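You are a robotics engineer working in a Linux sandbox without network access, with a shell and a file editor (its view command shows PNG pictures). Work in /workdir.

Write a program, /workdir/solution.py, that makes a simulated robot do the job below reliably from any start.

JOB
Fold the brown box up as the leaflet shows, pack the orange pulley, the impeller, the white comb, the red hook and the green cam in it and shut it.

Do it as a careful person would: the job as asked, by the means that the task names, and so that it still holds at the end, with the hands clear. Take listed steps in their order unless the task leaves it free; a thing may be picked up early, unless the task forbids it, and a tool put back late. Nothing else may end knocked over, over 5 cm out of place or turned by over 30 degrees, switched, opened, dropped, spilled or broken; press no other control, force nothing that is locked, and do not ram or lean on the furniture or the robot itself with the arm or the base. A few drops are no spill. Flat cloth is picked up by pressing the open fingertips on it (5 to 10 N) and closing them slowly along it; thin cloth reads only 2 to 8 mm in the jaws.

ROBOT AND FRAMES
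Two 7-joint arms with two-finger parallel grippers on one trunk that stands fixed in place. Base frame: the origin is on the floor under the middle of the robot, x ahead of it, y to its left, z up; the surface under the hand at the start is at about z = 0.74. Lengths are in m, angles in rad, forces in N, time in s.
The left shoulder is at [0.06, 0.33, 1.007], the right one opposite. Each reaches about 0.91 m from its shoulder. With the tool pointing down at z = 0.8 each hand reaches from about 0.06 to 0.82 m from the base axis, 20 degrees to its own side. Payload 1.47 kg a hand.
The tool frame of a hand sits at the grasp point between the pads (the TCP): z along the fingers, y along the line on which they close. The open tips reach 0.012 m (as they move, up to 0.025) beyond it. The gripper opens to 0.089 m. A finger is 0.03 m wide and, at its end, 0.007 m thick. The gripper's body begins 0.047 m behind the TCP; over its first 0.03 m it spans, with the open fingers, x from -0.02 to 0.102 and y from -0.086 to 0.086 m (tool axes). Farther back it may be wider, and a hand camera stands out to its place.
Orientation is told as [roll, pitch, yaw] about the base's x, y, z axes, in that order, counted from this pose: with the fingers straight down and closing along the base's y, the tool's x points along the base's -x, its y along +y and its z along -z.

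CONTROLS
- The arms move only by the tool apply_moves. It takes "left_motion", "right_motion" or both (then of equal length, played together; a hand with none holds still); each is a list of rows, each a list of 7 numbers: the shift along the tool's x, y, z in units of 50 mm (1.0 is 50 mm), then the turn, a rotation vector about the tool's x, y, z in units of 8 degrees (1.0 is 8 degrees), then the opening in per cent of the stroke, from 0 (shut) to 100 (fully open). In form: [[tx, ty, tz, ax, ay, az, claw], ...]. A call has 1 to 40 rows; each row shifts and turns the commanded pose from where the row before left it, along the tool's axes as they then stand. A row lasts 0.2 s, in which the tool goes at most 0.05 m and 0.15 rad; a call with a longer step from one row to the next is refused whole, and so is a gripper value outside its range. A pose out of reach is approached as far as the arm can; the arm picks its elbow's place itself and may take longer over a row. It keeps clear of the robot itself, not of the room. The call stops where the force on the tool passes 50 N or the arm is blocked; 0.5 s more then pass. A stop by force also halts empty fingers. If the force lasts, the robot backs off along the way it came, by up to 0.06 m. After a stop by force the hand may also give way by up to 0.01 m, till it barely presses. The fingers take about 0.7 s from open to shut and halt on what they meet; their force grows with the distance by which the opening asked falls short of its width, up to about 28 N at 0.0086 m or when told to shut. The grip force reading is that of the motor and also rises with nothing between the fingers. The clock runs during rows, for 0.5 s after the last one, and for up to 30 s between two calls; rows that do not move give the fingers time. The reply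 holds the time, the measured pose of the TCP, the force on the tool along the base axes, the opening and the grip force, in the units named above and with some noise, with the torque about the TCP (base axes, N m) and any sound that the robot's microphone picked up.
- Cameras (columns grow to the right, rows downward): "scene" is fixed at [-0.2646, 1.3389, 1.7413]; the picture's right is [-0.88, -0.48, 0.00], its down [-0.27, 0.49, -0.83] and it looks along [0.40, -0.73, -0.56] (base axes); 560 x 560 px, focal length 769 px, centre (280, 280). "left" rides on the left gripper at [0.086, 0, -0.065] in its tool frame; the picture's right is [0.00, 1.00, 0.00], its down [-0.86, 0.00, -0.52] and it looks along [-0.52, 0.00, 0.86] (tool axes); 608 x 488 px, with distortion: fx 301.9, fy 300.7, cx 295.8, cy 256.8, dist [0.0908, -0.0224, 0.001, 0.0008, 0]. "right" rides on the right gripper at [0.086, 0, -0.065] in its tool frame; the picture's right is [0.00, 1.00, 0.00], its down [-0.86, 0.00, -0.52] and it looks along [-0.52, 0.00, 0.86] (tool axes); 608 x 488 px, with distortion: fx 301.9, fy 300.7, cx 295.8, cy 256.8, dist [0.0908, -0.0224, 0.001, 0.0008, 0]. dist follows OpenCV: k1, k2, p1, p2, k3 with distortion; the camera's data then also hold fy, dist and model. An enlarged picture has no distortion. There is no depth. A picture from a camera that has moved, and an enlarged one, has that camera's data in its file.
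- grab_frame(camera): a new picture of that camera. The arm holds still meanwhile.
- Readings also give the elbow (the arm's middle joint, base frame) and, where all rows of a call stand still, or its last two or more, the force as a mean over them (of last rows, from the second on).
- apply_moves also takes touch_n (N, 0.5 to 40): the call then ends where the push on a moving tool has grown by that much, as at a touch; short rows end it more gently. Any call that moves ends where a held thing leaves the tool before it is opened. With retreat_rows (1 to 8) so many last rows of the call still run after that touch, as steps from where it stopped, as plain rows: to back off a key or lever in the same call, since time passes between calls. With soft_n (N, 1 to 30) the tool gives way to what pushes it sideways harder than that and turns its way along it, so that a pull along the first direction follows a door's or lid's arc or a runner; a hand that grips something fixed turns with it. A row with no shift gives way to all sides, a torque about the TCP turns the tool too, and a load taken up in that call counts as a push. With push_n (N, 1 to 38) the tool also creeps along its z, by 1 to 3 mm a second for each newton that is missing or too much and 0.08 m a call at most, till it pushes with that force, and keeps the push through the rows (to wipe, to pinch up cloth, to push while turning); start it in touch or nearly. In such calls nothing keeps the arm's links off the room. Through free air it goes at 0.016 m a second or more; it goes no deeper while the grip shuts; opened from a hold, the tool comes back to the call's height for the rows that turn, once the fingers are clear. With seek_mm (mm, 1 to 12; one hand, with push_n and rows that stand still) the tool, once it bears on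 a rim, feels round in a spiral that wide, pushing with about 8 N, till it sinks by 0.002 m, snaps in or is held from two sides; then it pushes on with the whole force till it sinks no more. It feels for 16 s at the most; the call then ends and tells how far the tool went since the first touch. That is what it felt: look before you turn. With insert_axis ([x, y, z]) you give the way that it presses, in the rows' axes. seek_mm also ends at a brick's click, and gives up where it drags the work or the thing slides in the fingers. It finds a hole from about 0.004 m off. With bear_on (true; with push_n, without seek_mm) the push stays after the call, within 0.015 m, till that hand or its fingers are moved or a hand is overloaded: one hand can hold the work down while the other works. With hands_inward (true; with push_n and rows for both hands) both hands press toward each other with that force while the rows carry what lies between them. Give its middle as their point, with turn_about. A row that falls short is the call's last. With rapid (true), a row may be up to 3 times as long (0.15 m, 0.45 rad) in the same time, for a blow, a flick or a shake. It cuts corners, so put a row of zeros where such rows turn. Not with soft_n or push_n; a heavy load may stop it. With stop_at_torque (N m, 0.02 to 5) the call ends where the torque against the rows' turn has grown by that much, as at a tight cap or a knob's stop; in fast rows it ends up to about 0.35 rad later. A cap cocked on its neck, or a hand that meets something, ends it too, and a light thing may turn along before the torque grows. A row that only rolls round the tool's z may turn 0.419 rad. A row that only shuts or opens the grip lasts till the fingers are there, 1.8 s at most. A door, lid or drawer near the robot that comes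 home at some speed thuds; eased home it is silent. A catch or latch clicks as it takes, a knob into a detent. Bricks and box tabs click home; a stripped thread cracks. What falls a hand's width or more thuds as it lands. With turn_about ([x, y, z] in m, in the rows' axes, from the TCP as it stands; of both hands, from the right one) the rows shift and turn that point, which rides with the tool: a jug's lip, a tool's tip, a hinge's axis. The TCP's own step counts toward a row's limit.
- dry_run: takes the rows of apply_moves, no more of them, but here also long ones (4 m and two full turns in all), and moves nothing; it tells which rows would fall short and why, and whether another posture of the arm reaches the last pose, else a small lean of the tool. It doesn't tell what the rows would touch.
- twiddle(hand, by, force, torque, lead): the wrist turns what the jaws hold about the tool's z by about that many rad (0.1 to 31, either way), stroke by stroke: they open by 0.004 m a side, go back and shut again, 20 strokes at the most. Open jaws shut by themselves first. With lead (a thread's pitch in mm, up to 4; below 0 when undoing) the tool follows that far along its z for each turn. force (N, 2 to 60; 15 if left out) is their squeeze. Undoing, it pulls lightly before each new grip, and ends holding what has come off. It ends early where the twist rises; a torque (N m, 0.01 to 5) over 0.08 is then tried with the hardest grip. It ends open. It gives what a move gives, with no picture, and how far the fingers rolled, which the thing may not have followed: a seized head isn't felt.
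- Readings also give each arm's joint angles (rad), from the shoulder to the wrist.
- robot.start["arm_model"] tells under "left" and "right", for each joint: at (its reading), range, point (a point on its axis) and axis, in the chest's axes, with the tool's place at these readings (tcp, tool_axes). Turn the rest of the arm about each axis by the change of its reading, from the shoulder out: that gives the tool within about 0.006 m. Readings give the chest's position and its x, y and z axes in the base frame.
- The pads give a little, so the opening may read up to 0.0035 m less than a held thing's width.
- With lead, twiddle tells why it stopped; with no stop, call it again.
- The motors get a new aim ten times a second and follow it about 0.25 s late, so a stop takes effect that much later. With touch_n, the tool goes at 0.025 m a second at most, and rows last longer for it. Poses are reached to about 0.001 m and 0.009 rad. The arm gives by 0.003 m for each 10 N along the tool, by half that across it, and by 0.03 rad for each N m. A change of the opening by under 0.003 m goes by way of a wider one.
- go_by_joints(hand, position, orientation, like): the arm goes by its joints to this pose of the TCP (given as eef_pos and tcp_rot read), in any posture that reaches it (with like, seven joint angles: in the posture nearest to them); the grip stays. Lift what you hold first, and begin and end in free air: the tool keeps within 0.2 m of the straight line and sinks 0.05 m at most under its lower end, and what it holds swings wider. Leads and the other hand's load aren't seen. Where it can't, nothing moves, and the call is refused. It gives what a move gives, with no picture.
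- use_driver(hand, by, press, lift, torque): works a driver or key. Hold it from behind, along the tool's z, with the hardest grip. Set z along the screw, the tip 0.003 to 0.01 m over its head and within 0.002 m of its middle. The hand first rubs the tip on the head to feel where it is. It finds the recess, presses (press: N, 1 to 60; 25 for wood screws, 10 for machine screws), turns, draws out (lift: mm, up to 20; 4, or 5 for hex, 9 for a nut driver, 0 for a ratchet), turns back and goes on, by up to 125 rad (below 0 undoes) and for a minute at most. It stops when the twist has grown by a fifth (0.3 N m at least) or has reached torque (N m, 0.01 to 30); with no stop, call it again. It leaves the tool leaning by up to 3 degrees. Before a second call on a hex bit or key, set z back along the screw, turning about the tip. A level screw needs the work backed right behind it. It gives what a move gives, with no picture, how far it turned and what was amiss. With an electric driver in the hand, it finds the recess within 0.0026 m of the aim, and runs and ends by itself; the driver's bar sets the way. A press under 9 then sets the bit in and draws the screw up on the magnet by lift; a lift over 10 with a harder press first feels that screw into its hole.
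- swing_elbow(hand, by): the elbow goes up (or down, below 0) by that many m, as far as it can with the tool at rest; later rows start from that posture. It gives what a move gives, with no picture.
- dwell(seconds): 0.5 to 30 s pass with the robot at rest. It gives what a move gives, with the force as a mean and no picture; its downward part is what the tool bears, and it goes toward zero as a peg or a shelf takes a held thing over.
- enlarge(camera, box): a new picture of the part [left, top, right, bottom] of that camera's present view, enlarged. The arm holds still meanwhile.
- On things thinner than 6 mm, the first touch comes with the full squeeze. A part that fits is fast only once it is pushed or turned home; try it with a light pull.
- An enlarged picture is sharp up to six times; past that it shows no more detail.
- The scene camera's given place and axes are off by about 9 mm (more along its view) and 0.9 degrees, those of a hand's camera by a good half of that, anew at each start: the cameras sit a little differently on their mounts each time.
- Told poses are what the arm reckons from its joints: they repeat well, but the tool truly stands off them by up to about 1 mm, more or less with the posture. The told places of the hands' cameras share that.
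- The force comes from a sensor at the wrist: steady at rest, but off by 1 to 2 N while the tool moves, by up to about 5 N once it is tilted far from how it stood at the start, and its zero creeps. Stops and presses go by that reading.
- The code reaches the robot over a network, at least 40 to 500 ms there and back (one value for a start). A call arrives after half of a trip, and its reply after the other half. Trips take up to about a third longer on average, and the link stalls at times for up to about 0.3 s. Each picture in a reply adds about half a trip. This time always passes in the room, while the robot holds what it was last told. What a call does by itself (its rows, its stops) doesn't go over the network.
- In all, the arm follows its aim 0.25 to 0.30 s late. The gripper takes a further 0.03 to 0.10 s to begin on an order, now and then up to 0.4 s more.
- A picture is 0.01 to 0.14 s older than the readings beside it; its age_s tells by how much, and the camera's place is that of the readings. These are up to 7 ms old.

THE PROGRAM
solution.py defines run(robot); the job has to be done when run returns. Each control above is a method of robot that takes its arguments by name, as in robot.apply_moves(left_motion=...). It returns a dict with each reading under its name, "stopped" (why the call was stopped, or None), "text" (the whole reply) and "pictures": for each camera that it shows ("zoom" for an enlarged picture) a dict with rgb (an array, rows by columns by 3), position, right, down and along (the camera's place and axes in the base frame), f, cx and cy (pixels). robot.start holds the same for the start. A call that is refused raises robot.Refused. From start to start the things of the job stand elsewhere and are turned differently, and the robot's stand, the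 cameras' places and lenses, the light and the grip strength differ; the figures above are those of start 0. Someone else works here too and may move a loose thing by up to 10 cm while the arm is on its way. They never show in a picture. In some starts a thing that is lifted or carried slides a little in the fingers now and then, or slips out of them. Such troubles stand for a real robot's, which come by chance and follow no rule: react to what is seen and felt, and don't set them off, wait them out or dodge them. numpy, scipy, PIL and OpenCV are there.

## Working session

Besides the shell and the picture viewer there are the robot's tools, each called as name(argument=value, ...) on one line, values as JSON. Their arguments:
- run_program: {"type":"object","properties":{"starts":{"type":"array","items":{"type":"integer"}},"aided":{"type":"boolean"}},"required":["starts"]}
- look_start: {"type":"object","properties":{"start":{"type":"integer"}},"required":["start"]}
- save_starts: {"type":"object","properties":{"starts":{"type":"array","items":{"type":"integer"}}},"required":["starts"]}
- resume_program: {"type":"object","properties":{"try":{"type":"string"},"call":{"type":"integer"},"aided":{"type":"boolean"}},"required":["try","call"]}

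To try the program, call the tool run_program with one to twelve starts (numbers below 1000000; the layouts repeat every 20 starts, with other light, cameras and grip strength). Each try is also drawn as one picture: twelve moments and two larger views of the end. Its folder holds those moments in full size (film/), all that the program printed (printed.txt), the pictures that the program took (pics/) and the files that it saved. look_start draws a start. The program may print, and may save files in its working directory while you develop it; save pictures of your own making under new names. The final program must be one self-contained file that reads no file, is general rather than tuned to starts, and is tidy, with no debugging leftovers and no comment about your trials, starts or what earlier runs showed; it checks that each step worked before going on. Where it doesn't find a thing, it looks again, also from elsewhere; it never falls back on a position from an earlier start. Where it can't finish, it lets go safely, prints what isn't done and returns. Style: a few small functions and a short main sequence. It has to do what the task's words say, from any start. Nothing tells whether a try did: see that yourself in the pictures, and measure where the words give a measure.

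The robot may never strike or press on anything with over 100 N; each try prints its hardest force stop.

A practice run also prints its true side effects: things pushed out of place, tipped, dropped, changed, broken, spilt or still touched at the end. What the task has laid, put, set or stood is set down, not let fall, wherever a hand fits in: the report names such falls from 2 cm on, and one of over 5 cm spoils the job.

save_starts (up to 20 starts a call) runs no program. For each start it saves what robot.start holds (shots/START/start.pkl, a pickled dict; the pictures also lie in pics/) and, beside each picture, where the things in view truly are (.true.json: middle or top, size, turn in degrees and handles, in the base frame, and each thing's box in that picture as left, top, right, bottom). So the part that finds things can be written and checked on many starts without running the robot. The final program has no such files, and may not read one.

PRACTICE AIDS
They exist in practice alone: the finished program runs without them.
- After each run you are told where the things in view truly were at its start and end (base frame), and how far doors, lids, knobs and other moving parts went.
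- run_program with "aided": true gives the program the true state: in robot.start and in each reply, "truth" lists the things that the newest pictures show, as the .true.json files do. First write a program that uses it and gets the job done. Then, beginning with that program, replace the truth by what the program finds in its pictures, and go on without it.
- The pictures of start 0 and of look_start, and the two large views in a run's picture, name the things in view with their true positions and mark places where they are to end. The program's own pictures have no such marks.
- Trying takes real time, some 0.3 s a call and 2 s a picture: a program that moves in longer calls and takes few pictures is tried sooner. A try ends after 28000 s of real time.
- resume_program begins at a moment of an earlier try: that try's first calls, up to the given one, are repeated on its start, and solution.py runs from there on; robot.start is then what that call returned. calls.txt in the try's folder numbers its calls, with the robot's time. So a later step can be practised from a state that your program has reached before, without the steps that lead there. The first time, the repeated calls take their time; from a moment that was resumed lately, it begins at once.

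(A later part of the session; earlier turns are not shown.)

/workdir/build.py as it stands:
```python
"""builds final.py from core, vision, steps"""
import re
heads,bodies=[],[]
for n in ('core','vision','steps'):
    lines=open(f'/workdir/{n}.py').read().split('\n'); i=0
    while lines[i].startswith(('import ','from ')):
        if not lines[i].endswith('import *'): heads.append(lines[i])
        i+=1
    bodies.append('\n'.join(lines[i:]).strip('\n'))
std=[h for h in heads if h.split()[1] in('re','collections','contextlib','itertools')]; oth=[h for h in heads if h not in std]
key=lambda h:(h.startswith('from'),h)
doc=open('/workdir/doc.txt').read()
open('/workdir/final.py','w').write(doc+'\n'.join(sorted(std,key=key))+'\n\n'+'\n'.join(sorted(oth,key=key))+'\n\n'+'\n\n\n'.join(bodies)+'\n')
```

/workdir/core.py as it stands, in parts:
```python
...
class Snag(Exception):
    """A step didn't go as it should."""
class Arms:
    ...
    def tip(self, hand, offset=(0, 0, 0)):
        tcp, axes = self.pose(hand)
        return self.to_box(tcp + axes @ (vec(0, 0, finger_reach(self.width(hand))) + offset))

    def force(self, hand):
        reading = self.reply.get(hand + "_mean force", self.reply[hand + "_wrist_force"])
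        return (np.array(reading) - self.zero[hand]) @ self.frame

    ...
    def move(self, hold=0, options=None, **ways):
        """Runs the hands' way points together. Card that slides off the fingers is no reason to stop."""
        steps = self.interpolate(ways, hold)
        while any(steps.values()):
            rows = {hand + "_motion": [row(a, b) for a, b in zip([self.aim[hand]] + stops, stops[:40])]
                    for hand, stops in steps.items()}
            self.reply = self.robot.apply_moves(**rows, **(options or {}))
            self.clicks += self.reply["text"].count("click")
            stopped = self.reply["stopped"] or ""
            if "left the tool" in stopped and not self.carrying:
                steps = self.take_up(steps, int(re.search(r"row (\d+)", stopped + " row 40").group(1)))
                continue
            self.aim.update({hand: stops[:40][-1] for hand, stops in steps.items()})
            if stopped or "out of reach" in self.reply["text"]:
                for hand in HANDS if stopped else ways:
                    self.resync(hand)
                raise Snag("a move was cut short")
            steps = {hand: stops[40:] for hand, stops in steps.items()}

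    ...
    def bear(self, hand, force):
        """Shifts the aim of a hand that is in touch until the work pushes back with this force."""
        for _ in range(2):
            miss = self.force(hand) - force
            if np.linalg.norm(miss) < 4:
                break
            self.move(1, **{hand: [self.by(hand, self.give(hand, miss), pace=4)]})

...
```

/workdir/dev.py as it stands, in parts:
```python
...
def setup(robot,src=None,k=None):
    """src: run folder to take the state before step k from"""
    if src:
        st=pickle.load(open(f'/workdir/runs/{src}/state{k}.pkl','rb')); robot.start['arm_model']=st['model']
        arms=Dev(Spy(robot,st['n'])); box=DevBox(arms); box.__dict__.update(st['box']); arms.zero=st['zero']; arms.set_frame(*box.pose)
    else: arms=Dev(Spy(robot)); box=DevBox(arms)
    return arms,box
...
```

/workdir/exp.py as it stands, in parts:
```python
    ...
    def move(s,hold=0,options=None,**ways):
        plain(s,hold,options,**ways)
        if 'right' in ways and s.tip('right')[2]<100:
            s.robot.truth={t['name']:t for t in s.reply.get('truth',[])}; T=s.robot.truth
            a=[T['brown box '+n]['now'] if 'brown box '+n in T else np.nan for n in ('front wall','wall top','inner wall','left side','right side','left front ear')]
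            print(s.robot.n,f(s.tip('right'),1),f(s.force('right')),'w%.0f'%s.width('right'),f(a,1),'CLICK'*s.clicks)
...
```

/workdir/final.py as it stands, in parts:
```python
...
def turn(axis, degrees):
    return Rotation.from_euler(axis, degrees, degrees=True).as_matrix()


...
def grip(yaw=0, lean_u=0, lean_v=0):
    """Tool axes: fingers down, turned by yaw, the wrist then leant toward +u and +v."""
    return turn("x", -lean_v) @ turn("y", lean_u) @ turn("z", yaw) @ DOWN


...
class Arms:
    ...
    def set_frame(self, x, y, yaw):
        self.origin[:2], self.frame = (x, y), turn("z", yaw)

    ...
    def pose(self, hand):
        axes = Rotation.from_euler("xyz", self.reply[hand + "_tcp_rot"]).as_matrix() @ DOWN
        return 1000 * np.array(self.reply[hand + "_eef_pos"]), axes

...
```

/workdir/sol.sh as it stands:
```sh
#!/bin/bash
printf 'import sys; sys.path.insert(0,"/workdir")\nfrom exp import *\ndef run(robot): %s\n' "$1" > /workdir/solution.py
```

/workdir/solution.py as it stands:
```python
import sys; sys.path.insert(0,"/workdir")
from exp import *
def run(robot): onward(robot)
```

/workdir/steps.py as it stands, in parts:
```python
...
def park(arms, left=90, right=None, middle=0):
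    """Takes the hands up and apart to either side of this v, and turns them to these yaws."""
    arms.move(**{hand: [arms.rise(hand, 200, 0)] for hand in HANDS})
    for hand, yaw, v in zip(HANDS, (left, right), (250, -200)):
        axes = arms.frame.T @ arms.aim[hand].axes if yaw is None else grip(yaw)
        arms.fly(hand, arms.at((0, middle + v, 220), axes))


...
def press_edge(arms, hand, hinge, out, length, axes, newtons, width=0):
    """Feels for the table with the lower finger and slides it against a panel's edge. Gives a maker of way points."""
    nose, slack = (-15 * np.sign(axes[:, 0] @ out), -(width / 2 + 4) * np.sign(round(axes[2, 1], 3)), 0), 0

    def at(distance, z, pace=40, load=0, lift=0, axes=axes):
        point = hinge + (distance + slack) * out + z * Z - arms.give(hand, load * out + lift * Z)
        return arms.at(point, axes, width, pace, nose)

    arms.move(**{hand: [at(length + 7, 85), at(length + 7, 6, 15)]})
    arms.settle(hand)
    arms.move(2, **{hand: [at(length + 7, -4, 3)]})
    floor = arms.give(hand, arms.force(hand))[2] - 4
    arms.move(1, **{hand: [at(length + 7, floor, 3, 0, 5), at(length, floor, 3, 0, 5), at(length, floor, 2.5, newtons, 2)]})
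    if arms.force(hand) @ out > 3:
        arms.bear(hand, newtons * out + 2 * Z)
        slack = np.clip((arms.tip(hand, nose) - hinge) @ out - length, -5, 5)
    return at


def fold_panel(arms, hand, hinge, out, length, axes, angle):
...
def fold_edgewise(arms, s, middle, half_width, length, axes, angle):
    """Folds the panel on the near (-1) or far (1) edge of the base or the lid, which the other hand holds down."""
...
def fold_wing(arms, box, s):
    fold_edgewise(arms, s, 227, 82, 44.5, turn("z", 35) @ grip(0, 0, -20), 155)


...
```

resume_program(try="101_start404", call=184, aided=true)

```text
start 404: the program ran to its end; ended at 612 s after 37 calls; force stops 0; side effects: none; picture: runs/110_start404/film.png
truly, at the start (base frame, m): brown box middle [0.388, 0.153, 0.741], turned -24.0 degrees; orange pulley middle [0.287, -0.236, 0.748], turned 78.0 degrees; brown box inside top [0.389, 0.155, 0.743], turned -24.0 degrees; impeller middle [0.541, -0.004, 0.748], turned -26.0 degrees; white comb middle [0.275, -0.16, 0.748], turned -78.0 degrees; red hook middle [0.582, 0.122, 0.748], turned 131.0 degrees; green cam middle [0.356, -0.126, 0.748], turned 105.0 degrees; yellow plug middle [0.434, -0.276, 0.745], turned -90.0 degrees; yellow plug middle [0.434, -0.324, 0.745], turned -90.0 degrees; brown box back wall middle [0.432, 0.252, 0.741], turned to -0.0 degrees (shut 90.0, open 0.0); yellow lead middle [0.324, -0.3, 0.743]; brown box right back ear middle [0.535, 0.206, 0.741], turned to 0.0 degrees (shut 90.0, open 0.0); brown box left back ear middle [0.328, 0.297, 0.741], turned to 0.0 degrees (shut 90.0, open 0.0); brown box right side middle [0.491, 0.107, 0.741], turned to -0.0 degrees (shut 90.0, open 0.0); brown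 box left side middle [0.285, 0.199, 0.741], turned to -0.0 degrees (shut 90.0, open 0.0); brown box lid middle [0.474, 0.346, 0.741], turned to 0.0 degrees (shut 90.0, open 0.0)
truly, at the end (base frame, m): brown box middle [0.376, 0.071, 0.791], turned 0.0 degrees; orange pulley middle [0.287, -0.236, 0.748], turned 78.0 degrees; brown box inside top [0.376, 0.073, 0.791], turned 0.0 degrees; impeller middle [0.541, -0.004, 0.748], turned -26.0 degrees; white comb middle [0.275, -0.16, 0.748], turned -78.0 degrees; red hook middle [0.582, 0.122, 0.748], turned 131.0 degrees; green cam middle [0.356, -0.126, 0.748], turned 105.0 degrees; brown box wall top middle [0.376, 0.041, 0.881], turned to 82.0 degrees (shut 90.0, open 0.0); brown box front wall middle [0.376, 0.022, 0.862], turned to 89.5 degrees (shut 90.0, open 0.0); brown box inner wall middle [0.376, 0.028, 0.858], turned to 97.1 degrees (shut 90.0, open 0.0); brown box left front ear middle [0.319, 0.025, 0.86], turned to 89.6 degrees (shut 90.0, open 0.0); brown box left side middle [0.289, 0.087, 0.812], turned to 88.8 degrees (shut 90.0, open 0.0); brown box right side middle [0.463, 0.087, 0.812], turned to 88.8 degrees (shut 90.0, open 0.0); brown box lid flap middle [0.376, 0.352, 0.761], turned to 62.7 degrees (shut 90.0, open 0.0); brown box right lid wing middle [0.457, 0.269, 0.762], turned to 94.6 degrees (shut 90.0, open 0.0); brown box left lid wing middle [0.296, 0.269, 0.762], turned to 94.9 degrees (shut 90.0, open 0.0)
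truly, parts that move: brown box back wall turns from 90 (shut) to 0 (open) degrees: -0 at the start, -0 to 37.4 on the way, 37.4 at the end; brown box right back ear turns from 90 (shut) to 0 (open) degrees: 0 at the start, 0 to 85.8 on the way, 85.8 at the end; brown box left back ear turns from 90 (shut) to 0 (open) degrees: 0 at the start, 0 to 85.8 on the way, 85.8 at the end; brown box right side turns from 90 (shut) to 0 (open) degrees: -0 at the start, -0 to 88.8 on the way, 88.8 at the end; brown box left side turns from 90 (shut) to 0 (open) degrees: -0 at the start, -0 to 88.8 on the way, 88.8 at the end; brown box lid turns from 90 (shut) to 0 (open) degrees: 0 at the start, 0 to 0.1 on the way, -0 at the end; brown box wall top turns from 90 (shut) to 0 (open) degrees: 82 at the start, 82 to 82 on the way, 82 at the end; brown box front wall turns from 90 (shut) to 0 (open) degrees: 89.5 at the start, 89.5 to 89.5 on the way, 89.5 at the end
   FIT #203 1.00 [375.6  53.5  -0.2] wing+96 | true (0 18 51) 0 37 fw90 iw97 llw95 ls89 rlw95 rs89 wt82
   FIT #221 0.99 [375.5  52.6  -0.1] flap60 | true (0 18 51) 0 37 fw90 iw97 lbe86 llw95 ls89 lf63 rlw95 rs89 wt82
True
#190[525.7] bear:170 R(-44.6 227.1 2.7) e(-1 8 21) F(-4 1 24)
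#191[529.2] press_edge:135 L(147.1 233.0 6.7) e(-1 0 -1) F(-1 -0 1)
#192[531.2] press_edge:137 L(147.6 232.5 0.4) e(-0 -0 3) F(-5 -0 9)
#193[533.6] press_edge:139 L(141.2 232.9 0.9) e(6 1 4) F(9 0 5)
#194[534.8] bear:170 L(140.7 232.7 0.9) e(7 1 4) F(10 1 4)
#209[577.3] bear:170 R(0.3 190.3 2.7) e(5 5 19) F(0 -4 24)
#210[580.3] press_edge:135 L(-0.5 353.5 5.8) e(-1 -0 -0) F(-0 -0 0)
#211[582.2] press_edge:137 L(0.1 353.7 -0.5) e(0 -0 3) F(-3 -1 9)
#212[584.6] press_edge:139 L(0.3 347.4 -0.2) e(1 6 3) F(-1 14 5)
```

```bash
cd /workdir && cat >> exp.py <<'E'
def skew_scan(robot,src='101_start404',k=8):
    arms,box=setup(robot,src,k); arms.joints=False
    s=-1; hand, holder = HANDS[::s]; middle=227; out=s*U; hinge=middle*V+82*s*U; length=44.5
    first=True
    for x,y in ((375,50),(375,20),(375,90),(375,130),(400,50),(400,100),(425,50),(425,100)):
        arms.set_frame(x,y,0)
        park(arms, 180, 0, 0.9 * middle)
        p=middle * V - 45 * s * U; ax=grip(90 - 90 * s, 0, -25 * s)
        arms.move(left=[arms.at(p+85*Z,ax),arms.at(p+12*Z,ax,0,15)])
        res=[]
        for skew,lean in ((0,-15),(10,-15),(20,-15),(28,-12),(35,-8),(35,-20)):
            axes=turn("z", skew) @ grip(0, 0, lean); nose=(-15,-4,0)
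            at=lambda d,z: arms.at(hinge+d*out+z*Z,axes,0,40,nose)
            stops=[at(length+7,85),at(length+14,-4),at(length+14,25),at(0,44),at(-36,14),at(-15,50),at(10,90)]
            r=robot.dry_run(right_motion=[row(a,b) for a,b in zip([arms.aim[hand]]+stops,stops)])
            t=r['text']
            if first: print(t); first=False
            res.append(f'({skew},{lean}): '+' '.join(l for l in t.split('\n') if not l.startswith(('stops so far','left_','right_','chest','t:')))[:170])
        print(x,y,*res,sep='\n   ')
E
./sol.sh "skew_scan(robot)"
```

```text
(no output)
```

resume_program(try="101_start404", call=184)

```text
start 404: the program ran to its end; ended at 592 s after 80 calls; force stops 0; side effects: none; picture: runs/111_start404/film.png
truly, at the start (base frame, m): brown box middle [0.388, 0.153, 0.741], turned -24.0 degrees; orange pulley middle [0.287, -0.236, 0.748], turned 78.0 degrees; brown box inside top [0.389, 0.155, 0.743], turned -24.0 degrees; impeller middle [0.541, -0.004, 0.748], turned -26.0 degrees; white comb middle [0.275, -0.16, 0.748], turned -78.0 degrees; red hook middle [0.582, 0.122, 0.748], turned 131.0 degrees; green cam middle [0.356, -0.126, 0.748], turned 105.0 degrees; yellow plug middle [0.434, -0.276, 0.745], turned -90.0 degrees; yellow plug middle [0.434, -0.324, 0.745], turned -90.0 degrees; brown box back wall middle [0.432, 0.252, 0.741], turned to -0.0 degrees (shut 90.0, open 0.0); yellow lead middle [0.324, -0.3, 0.743]; brown box right back ear middle [0.535, 0.206, 0.741], turned to 0.0 degrees (shut 90.0, open 0.0); brown box left back ear middle [0.328, 0.297, 0.741], turned to 0.0 degrees (shut 90.0, open 0.0); brown box right side middle [0.491, 0.107, 0.741], turned to -0.0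 degrees (shut 90.0, open 0.0); brown box left side middle [0.285, 0.199, 0.741], turned to -0.0 degrees (shut 90.0, open 0.0); brown box lid middle [0.474, 0.346, 0.741], turned to 0.0 degrees (shut 90.0, open 0.0)
truly, at the end (base frame, m): brown box middle [0.376, 0.071, 0.791], turned 0.0 degrees; brown box inside top [0.376, 0.073, 0.791], turned 0.0 degrees; impeller middle [0.541, -0.004, 0.748], turned -26.0 degrees; white comb middle [0.275, -0.16, 0.748], turned -78.0 degrees; red hook middle [0.582, 0.122, 0.748], turned 131.0 degrees; green cam middle [0.356, -0.126, 0.748], turned 105.0 degrees; brown box right lid wing middle [0.479, 0.269, 0.742], turned to 0.2 degrees (shut 90.0, open 0.0); brown box lid flap middle [0.376, 0.364, 0.742], turned to 0.2 degrees (shut 90.0, open 0.0); brown box lid middle [0.376, 0.265, 0.742], turned to -0.0 degrees (shut 90.0, open 0.0); brown box wall top middle [0.376, 0.041, 0.881], turned to 82.0 degrees (shut 90.0, open 0.0); brown box inner wall middle [0.376, 0.028, 0.859], turned to 97.2 degrees (shut 90.0, open 0.0); brown box front wall middle [0.376, 0.022, 0.862], turned to 89.5 degrees (shut 90.0, open 0.0); brown box right side middle [0.463, 0.087, 0.812], turned to 88.8 degrees (shut 90.0, open 0.0); brown box left lid wing middle [0.296, 0.269, 0.762], turned to 95.0 degrees (shut 90.0, open 0.0); brown box right back ear middle [0.434, 0.151, 0.764], turned to 85.8 degrees (shut 90.0, open 0.0); brown box back wall middle [0.376, 0.162, 0.742], turned to 37.4 degrees (shut 90.0, open 0.0)
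truly, parts that move: brown box back wall turns from 90 (shut) to 0 (open) degrees: -0 at the start, -0 to 37.4 on the way, 37.4 at the end; brown box right back ear turns from 90 (shut) to 0 (open) degrees: 0 at the start, 0 to 85.8 on the way, 85.8 at the end; brown box left back ear turns from 90 (shut) to 0 (open) degrees: 0 at the start, 0 to 85.8 on the way, 85.8 at the end; brown box right side turns from 90 (shut) to 0 (open) degrees: -0 at the start, -0 to 88.8 on the way, 88.8 at the end; brown box left side turns from 90 (shut) to 0 (open) degrees: -0 at the start, -0 to 88.8 on the way, 88.8 at the end; brown box lid turns from 90 (shut) to 0 (open) degrees: 0 at the start, 0 to 0 on the way, -0 at the end; brown box wall top turns from 90 (shut) to 0 (open) degrees: 82 at the start, 82 to 82 on the way, 82 at the end; brown box front wall turns from 90 (shut) to 0 (open) degrees: 89.5 at the start, 89.5 to 89.5 on the way, 89.5 at the end
every row is in reach
375
   50
   (0,-15): every row is in reach
   (10,-15): every row is in reach
   (20,-15): every row is in reach
   (28,-12): every row is in reach
   (35,-8): every row is in reach
   (35,-20): every row is in reach
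375
   20
   (0,-15): every row is in reach
   (10,-15): every row is in reach
   (20,-15): every row is in reach
   (28,-12): every row is in reach
   (35,-8): every row is in reach
   (35,-20): every row is in reach
375
   90
   (0,-15): right hand would fall short: row 1, 2, 3 (row 1: the arm would meet the other arm; short by 0.003 m and 0.0 rad; another posture of the arm reaches the last pose)
   (10,-15): every row is in reach
   (20,-15): every row is in reach
   (28,-12): every row is in reach
   (35,-8): every row is in reach
   (35,-20): every row is in reach
375
   130
   (0,-15): right hand would fall short: row 1, 2, 3 (row 1: the arm would meet the other arm; short by 0.019 m and 0.017 rad; another posture of the arm reaches the last pose)
   (10,-15): right hand would fall short: row 1, 2, 3 (row 1: the arm would meet the other arm; short by 0.008 m and 0.0 rad; another posture of the arm reaches the last pose)
   (20,-15): right hand would fall short: row 2 (row 2: the arm would meet the robot's body; short by 0.017 m and 0.0 rad; another posture of the arm reaches the last pose)
   (28,-12): every row is in reach
   (35,-8): every row is in reach
   (35,-20): every row is in reach
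400
   50
   (0,-15): every row is in reach
   (10,-15): every row is in reach
   (20,-15): every row is in reach
   (28,-12): every row is in reach
   (35,-8): every row is in reach
   (35,-20): every row is in reach
400
   100
   (0,-15): every row is in reach
   (10,-15): every row is in reach
   (20,-15): every row is in reach
   (28,-12): every row is in reach
   (35,-8): every row is in reach
   (35,-20): every row is in reach
425
   50
   (0,-15): every row is in reach
   (10,-15): every row is in reach
   (20,-15): every row is in reach
   (28,-12): every row is in reach
   (35,-8): every row is in reach
   (35,-20): every row is in reach
425
   100
   (0,-15): every row is in reach
   (10,-15): every row is in reach
   (20,-15): every row is in reach
   (28,-12): every row is in reach
   (35,-8): every row is in reach
   (35,-20): every row is in reach
```

```bash
cd /workdir && python3 - <<'E'
s=open('steps.py').read()
old='''    fold_edgewise(arms, s, 227, 82, 44.5, turn("z", 35) @ grip(0, 0, -20), 155)
'''
new='''    """A finger set square to the edge grips it best, but near the robot the camera has to turn off the shoulder."""
    cramped = s < 0 and box.pose[0] < 415
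    fold_edgewise(arms, s, 227, 82, 44.5, turn("z", 32) @ grip(0, 0, -11) if cramped else grip(0, 0, -15), 155)
'''
assert old in s
s=s.replace(old,new)
open('steps.py','w').write(s)
E
./sol.sh "onward(robot,8)"
```

```text
(no output)
```

resume_program(try="101_start416", call=168, aided=true)

```text
start 416: the program ran to its end; ended at 544 s after 37 calls; force stops 0; side effects: none; picture: runs/112_start416/film.png
truly, at the start (base frame, m): brown box middle [0.469, 0.123, 0.741], turned 17.0 degrees; orange pulley middle [0.507, -0.147, 0.748], turned -121.0 degrees; brown box inside top [0.468, 0.124, 0.743], turned 17.0 degrees; impeller middle [0.589, -0.108, 0.748], turned -148.0 degrees; white comb middle [0.763, -0.142, 0.748], turned -146.0 degrees; red hook middle [0.693, -0.047, 0.748], turned 158.0 degrees; green cam middle [0.727, 0.042, 0.748], turned 86.0 degrees; yellow lead middle [0.474, -0.25, 0.743]; brown box back wall middle [0.437, 0.226, 0.741], turned to -0.0 degrees (shut 90.0, open 0.0); brown box inner wall middle [0.519, -0.037, 0.741], turned to -0.0 degrees (shut 90.0, open 0.0); brown box left front ear middle [0.393, -0.013, 0.741], turned to -0.0 degrees (shut 90.0, open 0.0); yellow plug middle [0.584, -0.226, 0.745], turned -90.0 degrees; brown box right back ear middle [0.545, 0.259, 0.741], turned to 0.0 degrees (shut 90.0, open 0.0); brown box wall top middle [0.51, -0.009, 0.741], turned to -0.0 degrees (shut 90.0, open 0.0); brown box left back ear middle [0.329, 0.192, 0.741], turned to 0.0 degrees (shut 90.0, open 0.0); brown box lid middle [0.406, 0.324, 0.741], turned to -0.0 degrees (shut 90.0, open 0.0)
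truly, at the end (base frame, m): brown box middle [0.501, 0.07, 0.791], turned 1.0 degrees; orange pulley middle [0.507, -0.147, 0.748], turned -121.0 degrees; brown box inside top [0.501, 0.072, 0.791], turned 1.0 degrees; impeller middle [0.589, -0.108, 0.748], turned -148.0 degrees; white comb middle [0.763, -0.142, 0.748], turned -146.0 degrees; red hook middle [0.693, -0.047, 0.748], turned 158.0 degrees; green cam middle [0.727, 0.042, 0.748], turned 86.0 degrees; brown box wall top middle [0.501, 0.04, 0.881], turned to 82.1 degrees (shut 90.0, open 0.0); brown box front wall middle [0.501, 0.021, 0.862], turned to 89.5 degrees (shut 90.0, open 0.0); brown box inner wall middle [0.501, 0.028, 0.859], turned to 97.0 degrees (shut 90.0, open 0.0); brown box right side middle [0.588, 0.087, 0.812], turned to 88.8 degrees (shut 90.0, open 0.0); brown box left side middle [0.414, 0.085, 0.812], turned to 88.8 degrees (shut 90.0, open 0.0); brown box right lid wing middle [0.578, 0.269, 0.762], turned to 97.2 degrees (shut 90.0, open 0.0); brown box left lid wing middle [0.417, 0.267, 0.762], turned to 92.3 degrees (shut 90.0, open 0.0); brown box lid flap middle [0.498, 0.363, 0.742], turned to 0.2 degrees (shut 90.0, open 0.0); brown box lid middle [0.499, 0.265, 0.742], turned to -0.0 degrees (shut 90.0, open 0.0)
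truly, parts that move: brown box back wall turns from 90 (shut) to 0 (open) degrees: -0 at the start, -0 to 37.6 on the way, 37.5 at the end; brown box inner wall turns from 90 (shut) to 0 (open) degrees: -0 at the start, -0 to 97 on the way, 97 at the end; brown box left front ear turns from 90 (shut) to 0 (open) degrees: -0 at the start, -0 to -0 on the way, -0 at the end; brown box right back ear turns from 90 (shut) to 0 (open) degrees: 0 at the start, 0 to 85.5 on the way, 85.4 at the end; brown box wall top turns from 90 (shut) to 0 (open) degrees: -0 at the start, -0 to 82.1 on the way, 82.1 at the end; brown box left back ear turns from 90 (shut) to 0 (open) degrees: 0 at the start, 0 to 84.6 on the way, 84.6 at the end; brown box lid turns from 90 (shut) to 0 (open) degrees: -0 at the start, -0 to 0.1 on the way, -0 at the end; brown box front wall turns from 90 (shut) to 0 (open) degrees: 89.5 at the start, 89.5 to 89.5 on the way, 89.5 at the end
   FIT #186 1.00 [502.4  53.6   0.7] wing-93 | true (-1 16 51) 1 38 fw90 iw97 llw92 ls89 rbe86 rs89 wt82
   FIT #205 1.00 [502.9  53.3   0.7] wing+99 | true (-2 17 51) 1 37 fw90 iw97 llw92 ls89 rlw97 rs89 wt82
True
#174[458.9] bear:170 L(45.5 227.6 4.1) e(9 1 16) F(2 -0 25)
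#175[462.5] press_edge:135 R(-149.3 229.9 6.2) e(-1 -1 -1) F(0 -1 0)
#176[464.3] press_edge:137 R(-148.2 231.4 -1.0) e(0 1 2) F(-1 -0 1)
#177[467.4] press_edge:139 R(-143.1 230.4 -1.0) e(-14 4 1) F(-14 1 5)
#192[508.2] bear:170 R(-44.1 226.9 0.8) e(2 9 23) F(-4 1 24)
#193[511.7] press_edge:135 L(148.4 224.2 6.9) e(-0 1 -0) F(-0 0 0)
#194[513.6] press_edge:137 L(148.7 223.2 1.5) e(0 -0 4) F(-4 1 8)
#195[515.8] press_edge:139 L(140.8 223.2 1.8) e(5 1 6) F(6 0 5)
#196[516.9] bear:170 L(140.7 223.2 1.9) e(7 1 6) F(10 1 3)
```

resume_program(try="101_start404", call=184, aided=true)

```text
start 404: the program ran to its end; ended at 562 s after 19 calls; force stops 0; side effects: none; picture: runs/113_start404/film.png
truly, at the start (base frame, m): brown box middle [0.388, 0.153, 0.741], turned -24.0 degrees; orange pulley middle [0.287, -0.236, 0.748], turned 78.0 degrees; brown box inside top [0.389, 0.155, 0.743], turned -24.0 degrees; impeller middle [0.541, -0.004, 0.748], turned -26.0 degrees; white comb middle [0.275, -0.16, 0.748], turned -78.0 degrees; red hook middle [0.582, 0.122, 0.748], turned 131.0 degrees; green cam middle [0.356, -0.126, 0.748], turned 105.0 degrees; yellow plug middle [0.434, -0.276, 0.745], turned -90.0 degrees; yellow plug middle [0.434, -0.324, 0.745], turned -90.0 degrees; brown box back wall middle [0.432, 0.252, 0.741], turned to -0.0 degrees (shut 90.0, open 0.0); yellow lead middle [0.324, -0.3, 0.743]; brown box right back ear middle [0.535, 0.206, 0.741], turned to 0.0 degrees (shut 90.0, open 0.0); brown box left back ear middle [0.328, 0.297, 0.741], turned to 0.0 degrees (shut 90.0, open 0.0); brown box right side middle [0.491, 0.107, 0.741], turned to -0.0 degrees (shut 90.0, open 0.0); brown box left side middle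 [0.285, 0.199, 0.741], turned to -0.0 degrees (shut 90.0, open 0.0); brown box lid middle [0.474, 0.346, 0.741], turned to 0.0 degrees (shut 90.0, open 0.0)
truly, at the end (base frame, m): brown box middle [0.376, 0.071, 0.791], turned 0.0 degrees; orange pulley middle [0.287, -0.236, 0.748], turned 78.0 degrees; brown box inside top [0.376, 0.073, 0.791], turned 0.0 degrees; impeller middle [0.541, -0.004, 0.748], turned -26.0 degrees; white comb middle [0.275, -0.16, 0.748], turned -78.0 degrees; red hook middle [0.582, 0.122, 0.748], turned 131.0 degrees; green cam middle [0.356, -0.126, 0.748], turned 105.0 degrees; brown box wall top middle [0.376, 0.041, 0.881], turned to 82.0 degrees (shut 90.0, open 0.0); brown box front wall middle [0.376, 0.022, 0.862], turned to 89.5 degrees (shut 90.0, open 0.0); brown box inner wall middle [0.376, 0.028, 0.859], turned to 97.1 degrees (shut 90.0, open 0.0); brown box left front ear middle [0.319, 0.025, 0.86], turned to 89.6 degrees (shut 90.0, open 0.0); brown box left side middle [0.289, 0.087, 0.812], turned to 88.8 degrees (shut 90.0, open 0.0); brown box right side middle [0.463, 0.087, 0.812], turned to 88.8 degrees (shut 90.0, open 0.0); brown box right lid wing middle [0.456, 0.269, 0.762], turned to 94.9 degrees (shut 90.0, open 0.0); brown box left lid wing middle [0.296, 0.269, 0.762], turned to 94.9 degrees (shut 90.0, open 0.0); brown box lid flap middle [0.376, 0.364, 0.742], turned to 0.2 degrees (shut 90.0, open 0.0)
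truly, parts that move: brown box back wall turns from 90 (shut) to 0 (open) degrees: -0 at the start, -0 to 37.4 on the way, 37.4 at the end; brown box right back ear turns from 90 (shut) to 0 (open) degrees: 0 at the start, 0 to 85.8 on the way, 85.8 at the end; brown box left back ear turns from 90 (shut) to 0 (open) degrees: 0 at the start, 0 to 85.8 on the way, 85.8 at the end; brown box right side turns from 90 (shut) to 0 (open) degrees: -0 at the start, -0 to 88.8 on the way, 88.8 at the end; brown box left side turns from 90 (shut) to 0 (open) degrees: -0 at the start, -0 to 88.8 on the way, 88.8 at the end; brown box lid turns from 90 (shut) to 0 (open) degrees: 0 at the start, 0 to 0.1 on the way, -0 at the end; brown box wall top turns from 90 (shut) to 0 (open) degrees: 82 at the start, 82 to 82 on the way, 82 at the end; brown box front wall turns from 90 (shut) to 0 (open) degrees: 89.5 at the start, 89.5 to 89.5 on the way, 89.5 at the end
   FIT #203 1.00 [375.2  53.9  -0.2] wing+96 | true (1 17 51) 0 37 fw90 iw97 llw95 ls89 rlw95 rs89 wt82
True
#190[525.7] bear:170 R(-44.6 227.1 2.7) e(-1 8 21) F(-4 1 24)
#191[529.4] press_edge:135 L(147.7 223.5 6.5) e(-1 0 -1) F(-1 -0 1)
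#192[531.4] press_edge:137 L(148.9 223.5 -0.0) e(1 0 3) F(-4 1 8)
#193[533.7] press_edge:139 L(141.1 223.1 0.4) e(6 1 4) F(6 1 6)
#194[534.9] bear:170 L(141.2 223.0 0.6) e(8 0 4) F(11 -0 3)
```

```bash
cd /workdir && python3 - <<'E'
s=open('steps.py').read()
old='''    if arms.force(hand) @ out > 3:
        arms.bear(hand, newtons * out + 2 * Z)
        slack = np.clip((arms.tip(hand, nose) - hinge) @ out - length, -5, 5)
    return at
'''
new='''    arms.bear(hand, newtons * out + 2 * Z)
    gap = (arms.tip(hand, nose) - hinge) @ out - length
    slack = gap if abs(gap) < 8 else 0
    return at
'''
assert old in s
s=s.replace(old,new)
old='''        raise Snag("a move was cut short")'''
open('steps.py','w').write(s)
E
grep -n "cut short" core.py; grep -h TABLE runs/0[67]*/log.txt 2>/dev/null | sort | uniq | head -0; for d in runs/0[67]*_start*; do [ -f $d/log.txt ] && echo "$(( ${d##*start} % 20 )) $(grep -h -m1 TABLE $d/log.txt)"; done | grep TABLE | sort -n -u -k1,1; grep -h "left the tool\|50 N\|stopped" runs/0[67]*/log.txt | sed 's/.*J([^)]*)//' | cut -c1-200 | sort | uniq -c | sort -rn | head -12
```

```text
127:                raise Snag("a move was cut short")
181:            raise Snag("a move was cut short")
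0 TABLE (291 509)
1 TABLE (193 559)
2 TABLE (195 509)
3 TABLE (240 559)
4 TABLE (194 509)
5 TABLE (242 458)
6 TABLE (241 408)
7 TABLE (291 457)
8 TABLE (291 508)
9 TABLE (242 511)
11 TABLE (193 509)
13 TABLE (292 508)
15 TABLE (293 510)
16 TABLE (341 559)
17 TABLE (193 558)
19 TABLE (242 559)
     63  stopped in row 6 (right hand): the force on the tool changed by as much as was asked; the commanded pose now lies on the row's line, as far along as the tool got
     18  stopped in row 12 (right hand): the force on the tool changed by as much as was asked; the commanded pose now lies on the row's line, as far along as the tool got
      6  heard: click, click stopped in row 11 (right hand): the force on the tool changed by as much as was asked; the commanded pose now lies on the row's line, as far along as the tool got
      5  stopped in row 6 (left hand): the force on the tool changed by as much as was asked; the commanded pose now lies on the row's line, as far along as the tool got
      5  stopped in row 4 (right hand): the force on the tool passed its limit at 50 N (the readings are from after the stop); the commanded pose is now the measured one
      4  stopped in row 8 (right hand): the force on the tool changed by as much as was asked; the commanded pose now lies on the row's line, as far along as the tool got
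      3  stopped in row 5 (right hand): the force on the tool changed by as much as was asked; the commanded pose now lies on the row's line, as far along as the tool got
      3  stopped in row 4 (right hand): the force on the tool changed by as much as was asked; the commanded pose now lies on the row's line, as far along as the tool got
      2  stopped in row 8 (right hand): the held thing left the tool; the commanded pose is now the measured one
      2  stopped in row 6 (right hand): the held thing left the tool; the commanded pose is now the measured one
      2  stopped in row 6 (right hand): the force on the tool passed its limit at 50 N (the readings are from after the stop); the commanded pose is now the measured one
      2  stopped in row 5 (right hand): the force on the tool passed its limit at 50 N (the readings are from after the stop); the commanded pose is now the measured one
```

```bash
cd /workdir && python3 - <<'E'
s=open('core.py').read()
a='''                raise Snag("a move was cut short")
            steps'''
assert a in s
s=s.replace(a,'''                raise Snag(stopped.split(";")[0] or "a pose is out of reach")
            steps''')
a='''            raise Snag("a move was cut short")
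'''
assert a in s
s=s.replace(a,'''            raise Snag(self.reply["stopped"].split(";")[0])
''')
open('core.py','w').write(s)
E
python3 build.py && python3 -m pyflakes final.py 2>/dev/null; diff old/final_101.py final.py; cp final.py solution.py; cp final.py old/final_114.py
```

```text
137c137
<                 raise Snag("a move was cut short")
---
>                 raise Snag(stopped.split(";")[0] or "a pose is out of reach")
191c191
<             raise Snag("a move was cut short")
---
>             raise Snag(self.reply["stopped"].split(";")[0])
628c628
<     """Sets a hand's lower finger on the table and presses it against a panel's edge. Gives a maker of way points."""
---
>     """Feels for the table with the lower finger and slides it against a panel's edge. Gives a maker of way points."""
637,640c637,642
<     arms.move(1, **{hand: [at(length + 7, -0.7, 3), at(length, -0.7, 3), at(length, -0.7, 2.5, newtons)]})
<     if arms.force(hand) @ out > 2:
<         arms.bear(hand, newtons * out + 2 * Z)
<         slack = np.clip((arms.tip(hand, nose) - hinge) @ out - length, -5, 5)
---
>     arms.move(2, **{hand: [at(length + 7, -4, 3)]})
>     floor = arms.give(hand, arms.force(hand))[2] - 4
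>     arms.move(1, **{hand: [at(length + 7, floor, 3, 0, 5), at(length, floor, 3, 0, 5), at(length, floor, 2.5, newtons, 2)]})
>     arms.bear(hand, newtons * out + 2 * Z)
>     gap = (arms.tip(hand, nose) - hinge) @ out - length
>     slack = gap if abs(gap) < 8 else 0
793c795,797
<     fold_edgewise(arms, s, 227, 82, 44.5, turn("z", 35) @ grip(0, 0, -20), 155)
---
>     """A finger set square to the edge grips it best, but near the robot the camera has to turn off the shoulder."""
>     cramped = s < 0 and box.pose[0] < 415
>     fold_edgewise(arms, s, 227, 82, 44.5, turn("z", 32) @ grip(0, 0, -11) if cramped else grip(0, 0, -15), 155)
```

run_program(starts=[501,502,503,504,505,506,509,511,513,516,517,519])

```text
start 501: the program ran to its end; ended at 852 s after 363 calls; force stops 0; side effects: none; picture: runs/114_start501/film.png
truly, at the start (base frame, m): brown box middle [0.345, 0.199, 0.741], turned 8.0 degrees; orange pulley middle [0.404, -0.043, 0.748], turned -136.0 degrees; brown box inside top [0.345, 0.201, 0.743], turned 8.0 degrees; impeller middle [0.588, -0.104, 0.748], turned -6.0 degrees; white comb middle [0.282, -0.175, 0.748], turned -176.0 degrees; red hook middle [0.35, -0.123, 0.748], turned 75.0 degrees; green cam middle [0.511, -0.055, 0.748], turned 49.0 degrees; brown box right side middle [0.457, 0.215, 0.741], turned to -0.0 degrees (shut 90.0, open 0.0); brown box right back ear middle [0.442, 0.322, 0.741], turned to 0.0 degrees (shut 90.0, open 0.0); brown box back wall middle [0.33, 0.306, 0.741], turned to -0.0 degrees (shut 90.0, open 0.0); brown box right front ear middle [0.472, 0.109, 0.741], turned to -0.0 degrees (shut 90.0, open 0.0); brown box right lid wing middle [0.416, 0.426, 0.741], turned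 to 0.0 degrees (shut 90.0, open 0.0); yellow plug middle [0.434, -0.226, 0.745], turned -90.0 degrees; brown box front wall middle [0.36, 0.092, 0.741], turned to -0.0 degrees (shut 90.0, open 0.0); brown box lid middle [0.315, 0.408, 0.741], turned to 0.0 degrees (shut 90.0, open 0.0); yellow plug middle [0.434, -0.274, 0.745], turned -90.0 degrees
truly, at the end (base frame, m): brown box back wall middle [0.376, 0.197, 0.768], turned to 89.8 degrees (shut 90.0, open 0.0); brown box wall top middle [0.378, 0.037, 0.795], turned to 82.2 degrees (shut 90.0, open 0.0); brown box lid middle [0.377, 0.12, 0.791], turned to 92.7 degrees (shut 90.0, open 0.0); brown box front wall middle [0.378, 0.033, 0.768], turned to 89.5 degrees (shut 90.0, open 0.0); brown box inner wall middle [0.378, 0.04, 0.769], turned to 97.0 degrees (shut 90.0, open 0.0); brown box left lid wing middle [0.298, 0.117, 0.771], turned to 97.3 degrees (shut 90.0, open 0.0); brown box right lid wing middle [0.458, 0.119, 0.771], turned to 94.6 degrees (shut 90.0, open 0.0); brown box left side middle [0.291, 0.114, 0.768], turned to 89.5 degrees (shut 90.0, open 0.0); brown box right side middle [0.464, 0.116, 0.768], turned to 89.5 degrees (shut 90.0, open 0.0); yellow plug middle [0.434, -0.226, 0.745], turned -90.0 degrees; yellow lead middle [0.324, -0.25, 0.743]; yellow plug middle [0.434, -0.274, 0.745], turned -90.0 degrees; red lead middle [0.325, -0.365, 0.743]; box leaflet middle [0.746, 0.146, 0.873], turned -96.0 degrees
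truly, parts that move: brown box right side turns from 90 (shut) to 0 (open) degrees: -0 at the start, -0 to 144.7 on the way, 89.5 at the end; brown box right back ear turns from 90 (shut) to 0 (open) degrees: 0 at the start, -23 to 154.2 on the way, 89.6 at the end; brown box back wall turns from 90 (shut) to 0 (open) degrees: -0 at the start, -0.9 to 90.9 on the way, 89.8 at the end; brown box right front ear turns from 90 (shut) to 0 (open) degrees: -0 at the start, -23 to 150.7 on the way, 89.6 at the end; brown box right lid wing turns from 90 (shut) to 0 (open) degrees: 0 at the start, 0 to 163.4 on the way, 94.6 at the end; brown box front wall turns from 90 (shut) to 0 (open) degrees: -0 at the start, -0 to 91.3 on the way, 89.5 at the end; brown box lid turns from 90 (shut) to 0 (open) degrees: 0 at the start, -0.4 to 92.7 on the way, 92.7 at the end; brown box wall top turns from 90 (shut) to 0 (open) degrees: -0 at the start, -0.3 to 97.3 on the way, 82.2 at the end
The box is folded, packed and shut.

start 502: the program ran to its end; ended at 846 s after 361 calls; force stops 0; side effects: none; picture: runs/114_start502/film.png
truly, at the start (base frame, m): brown box middle [0.393, 0.109, 0.741], turned -2.0 degrees; orange pulley middle [0.243, -0.071, 0.748], turned 82.0 degrees; brown box inside top [0.393, 0.111, 0.743], turned -2.0 degrees; impeller middle [0.341, -0.149, 0.748], turned -36.0 degrees; white comb middle [0.573, -0.081, 0.748], turned 126.0 degrees; red hook middle [0.26, -0.201, 0.748], turned 37.0 degrees; green cam middle [0.546, -0.144, 0.748], turned -4.0 degrees; brown box right side middle [0.506, 0.106, 0.741], turned to -0.0 degrees (shut 90.0, open 0.0); brown box right back ear middle [0.509, 0.214, 0.741],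 turned to 0.0 degrees (shut 90.0, open 0.0); brown box right front ear middle [0.503, -0.001, 0.741], turned to -0.0 degrees (shut 90.0, open 0.0); brown box back wall middle [0.396, 0.218, 0.741], turned to -0.0 degrees (shut 90.0, open 0.0); brown box front wall middle [0.39, 0.001, 0.741], turned to -0.0 degrees (shut 90.0, open 0.0); brown box wall top middle [0.389, -0.029, 0.741], turned to -0.0 degrees (shut 90.0, open 0.0); box leaflet middle [0.751, 0.136, 0.873], turned -84.0 degrees; brown box inner wall middle [0.388, -0.058, 0.741], turned to -0.0 degrees (shut 90.0, open 0.0); brown box left side middle [0.28, 0.113, 0.741], turned to -0.0 degrees (shut 90.0, open 0.0)
truly, at the end (base frame, m): brown box middle [0.376, 0.052, 0.741], turned 0.0 degrees; brown box back wall middle [0.375, 0.134, 0.768], turned to 88.4 degrees (shut 90.0, open 0.0); brown box wall top middle [0.376, -0.026, 0.795], turned to 82.4 degrees (shut 90.0, open 0.0); brown box lid middle [0.376, 0.059, 0.791], turned to 94.1 degrees (shut 90.0, open 0.0); brown box front wall middle [0.376, -0.03, 0.768], turned to 89.5 degrees (shut 90.0, open 0.0); brown box inner wall middle [0.376, -0.023, 0.769], turned to 96.8 degrees (shut 90.0, open 0.0); brown box lid flap middle [0.376, -0.018, 0.766], turned to 85.8 degrees (shut 90.0, open 0.0); brown box left lid wing middle [0.296, 0.056, 0.771], turned to 96.0 degrees (shut 90.0, open 0.0); brown box right lid wing middle [0.455, 0.057, 0.771], turned to 95.9 degrees (shut 90.0, open 0.0); yellow plug middle [0.434, -0.276, 0.745], turned -90.0 degrees; brown box left side middle [0.289, 0.052, 0.768], turned to 89.6 degrees (shut 90.0, open 0.0); brown box right side middle [0.462, 0.053, 0.768], turned to 89.6 degrees (shut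 90.0, open 0.0); yellow lead middle [0.324, -0.3, 0.743]; yellow plug middle [0.434, -0.324, 0.745], turned -90.0 degrees; red plug middle [0.434, -0.391, 0.745], turned -90.0 degrees; red lead middle [0.325, -0.415, 0.743]
truly, parts that move: brown box right side turns from 90 (shut) to 0 (open) degrees: -0 at the start, -0 to 144.9 on the way, 89.6 at the end; brown box right back ear turns from 90 (shut) to 0 (open) degrees: 0 at the start, -23.8 to 153.8 on the way, 89.5 at the end; brown box right front ear turns from 90 (shut) to 0 (open) degrees: -0 at the start, -23.8 to 150.6 on the way, 89.6 at the end; brown box back wall turns from 90 (shut) to 0 (open) degrees: -0 at the start, -0.7 to 90.9 on the way, 88.4 at the end; brown box front wall turns from 90 (shut) to 0 (open) degrees: -0 at the start, -0 to 90.9 on the way, 89.5 at the end; brown box wall top turns from 90 (shut) to 0 (open) degrees: -0 at the start, -0.3 to 97.7 on the way, 82.4 at the end; brown box inner wall turns from 90 (shut) to 0 (open) degrees: -0 at the start, -0 to 109.1 on the way, 96.8 at the end; brown box left side turns from 90 (shut) to 0 (open) degrees: -0 at the start, -0 to 146.8 on the way, 89.6 at the end
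The box is folded, packed and shut.

start 503: the program ran to its end; ended at 921 s after 364 calls; force stops 0; side effects: none; picture: runs/114_start503/film.png
truly, at the start (base frame, m): brown box middle [0.453, 0.187, 0.741], turned -35.0 degrees; orange pulley middle [0.31, -0.036, 0.748], turned 169.0 degrees; brown box inside top [0.454, 0.189, 0.743], turned -35.0 degrees; impeller middle [0.592, -0.048, 0.748], turned -154.0 degrees; white comb middle [0.404, -0.088, 0.748], turned -32.0 degrees; red hook middle [0.522, -0.156, 0.748], turned -174.0 degrees; green cam middle [0.616, 0.067, 0.748], turned 45.0 degrees; brown box back wall middle [0.514, 0.276, 0.741], turned to -0.0 degrees (shut 90.0, open 0.0); brown box lid middle [0.573, 0.361, 0.741], turned to 0.0 degrees (shut 90.0, open 0.0); brown box right back ear middle [0.607, 0.212, 0.741], turned to 0.0 degrees (shut 90.0, open 0.0); brown box right lid wing middle [0.659, 0.306, 0.741], turned to 0.0 degrees (shut 90.0, open 0.0); brown box left back ear middle [0.421, 0.34, 0.741], turned to 0.0 degrees (shut 90.0, open 0.0); brown box left lid wing middle [0.49, 0.422, 0.741], turned to 0.0 degrees (shut 90.0, open 0.0); brown box lid flap middle [0.629, 0.442, 0.741], turned to 0.0 degrees (shut 90.0, open 0.0); brown box right side middle [0.546, 0.123, 0.741], turned to -0.0 degrees (shut 90.0, open 0.0); brown box left side middle [0.36, 0.251, 0.741], turned to -0.0 degrees (shut 90.0, open 0.0)
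truly, at the end (base frame, m): brown box back wall middle [0.407, 0.167, 0.768], turned to 89.0 degrees (shut 90.0, open 0.0); brown box wall top middle [0.406, 0.006, 0.795], turned to 82.2 degrees (shut 90.0, open 0.0); brown box lid middle [0.407, 0.091, 0.791], turned to 93.5 degrees (shut 90.0, open 0.0); brown box front wall middle [0.406, 0.003, 0.768], turned to 89.5 degrees (shut 90.0, open 0.0); brown box inner wall middle [0.406, 0.01, 0.769], turned to 97.0 degrees (shut 90.0, open 0.0); brown box left lid wing middle [0.327, 0.089, 0.771], turned to 95.5 degrees (shut 90.0, open 0.0); yellow plug middle [0.484, -0.226, 0.745], turned -90.0 degrees; brown box right lid wing middle [0.487, 0.088, 0.771], turned to 95.5 degrees (shut 90.0, open 0.0); yellow lead middle [0.374, -0.25, 0.743]; brown box left side middle [0.32, 0.085, 0.768], turned to 89.6 degrees (shut 90.0, open 0.0); brown box right side middle [0.494, 0.084, 0.768], turned to 89.6 degrees (shut 90.0, open 0.0); yellow plug middle [0.484, -0.274, 0.745], turned -90.0 degrees; red plug middle [0.484, -0.341, 0.745], turned -90.0 degrees; red lead middle [0.375, -0.365, 0.743]; red plug middle [0.484, -0.389, 0.745], turned -90.0 degrees; box leaflet middle [0.797, 0.164, 0.873], turned -92.0 degrees
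truly, parts that move: brown box back wall turns from 90 (shut) to 0 (open) degrees: -0 at the start, -0.8 to 90.8 on the way, 89 at the end; brown box lid turns from 90 (shut) to 0 (open) degrees: 0 at the start, -0.2 to 93.5 on the way, 93.5 at the end; brown box right back ear turns from 90 (shut) to 0 (open) degrees: 0 at the start, -22.4 to 151.3 on the way, 89.5 at the end; brown box right lid wing turns from 90 (shut) to 0 (open) degrees: 0 at the start, 0 to 164.3 on the way, 95.5 at the end; brown box left back ear turns from 90 (shut) to 0 (open) degrees: 0 at the start, -24.8 to 152.9 on the way, 89.6 at the end; brown box left lid wing turns from 90 (shut) to 0 (open) degrees: 0 at the start, 0 to 164.4 on the way, 95.5 at the end; brown box lid flap turns from 90 (shut) to 0 (open) degrees: 0 at the start, 0 to 113 on the way, 86.5 at the end; brown box right side turns from 90 (shut) to 0 (open) degrees: -0 at the start, -0 to 144.5 on the way, 89.6 at the end
The box is folded, packed and shut.

start 504: the program ran to its end; ended at 858 s after 365 calls; force stops 0; side effects: none; picture: runs/114_start504/film.png
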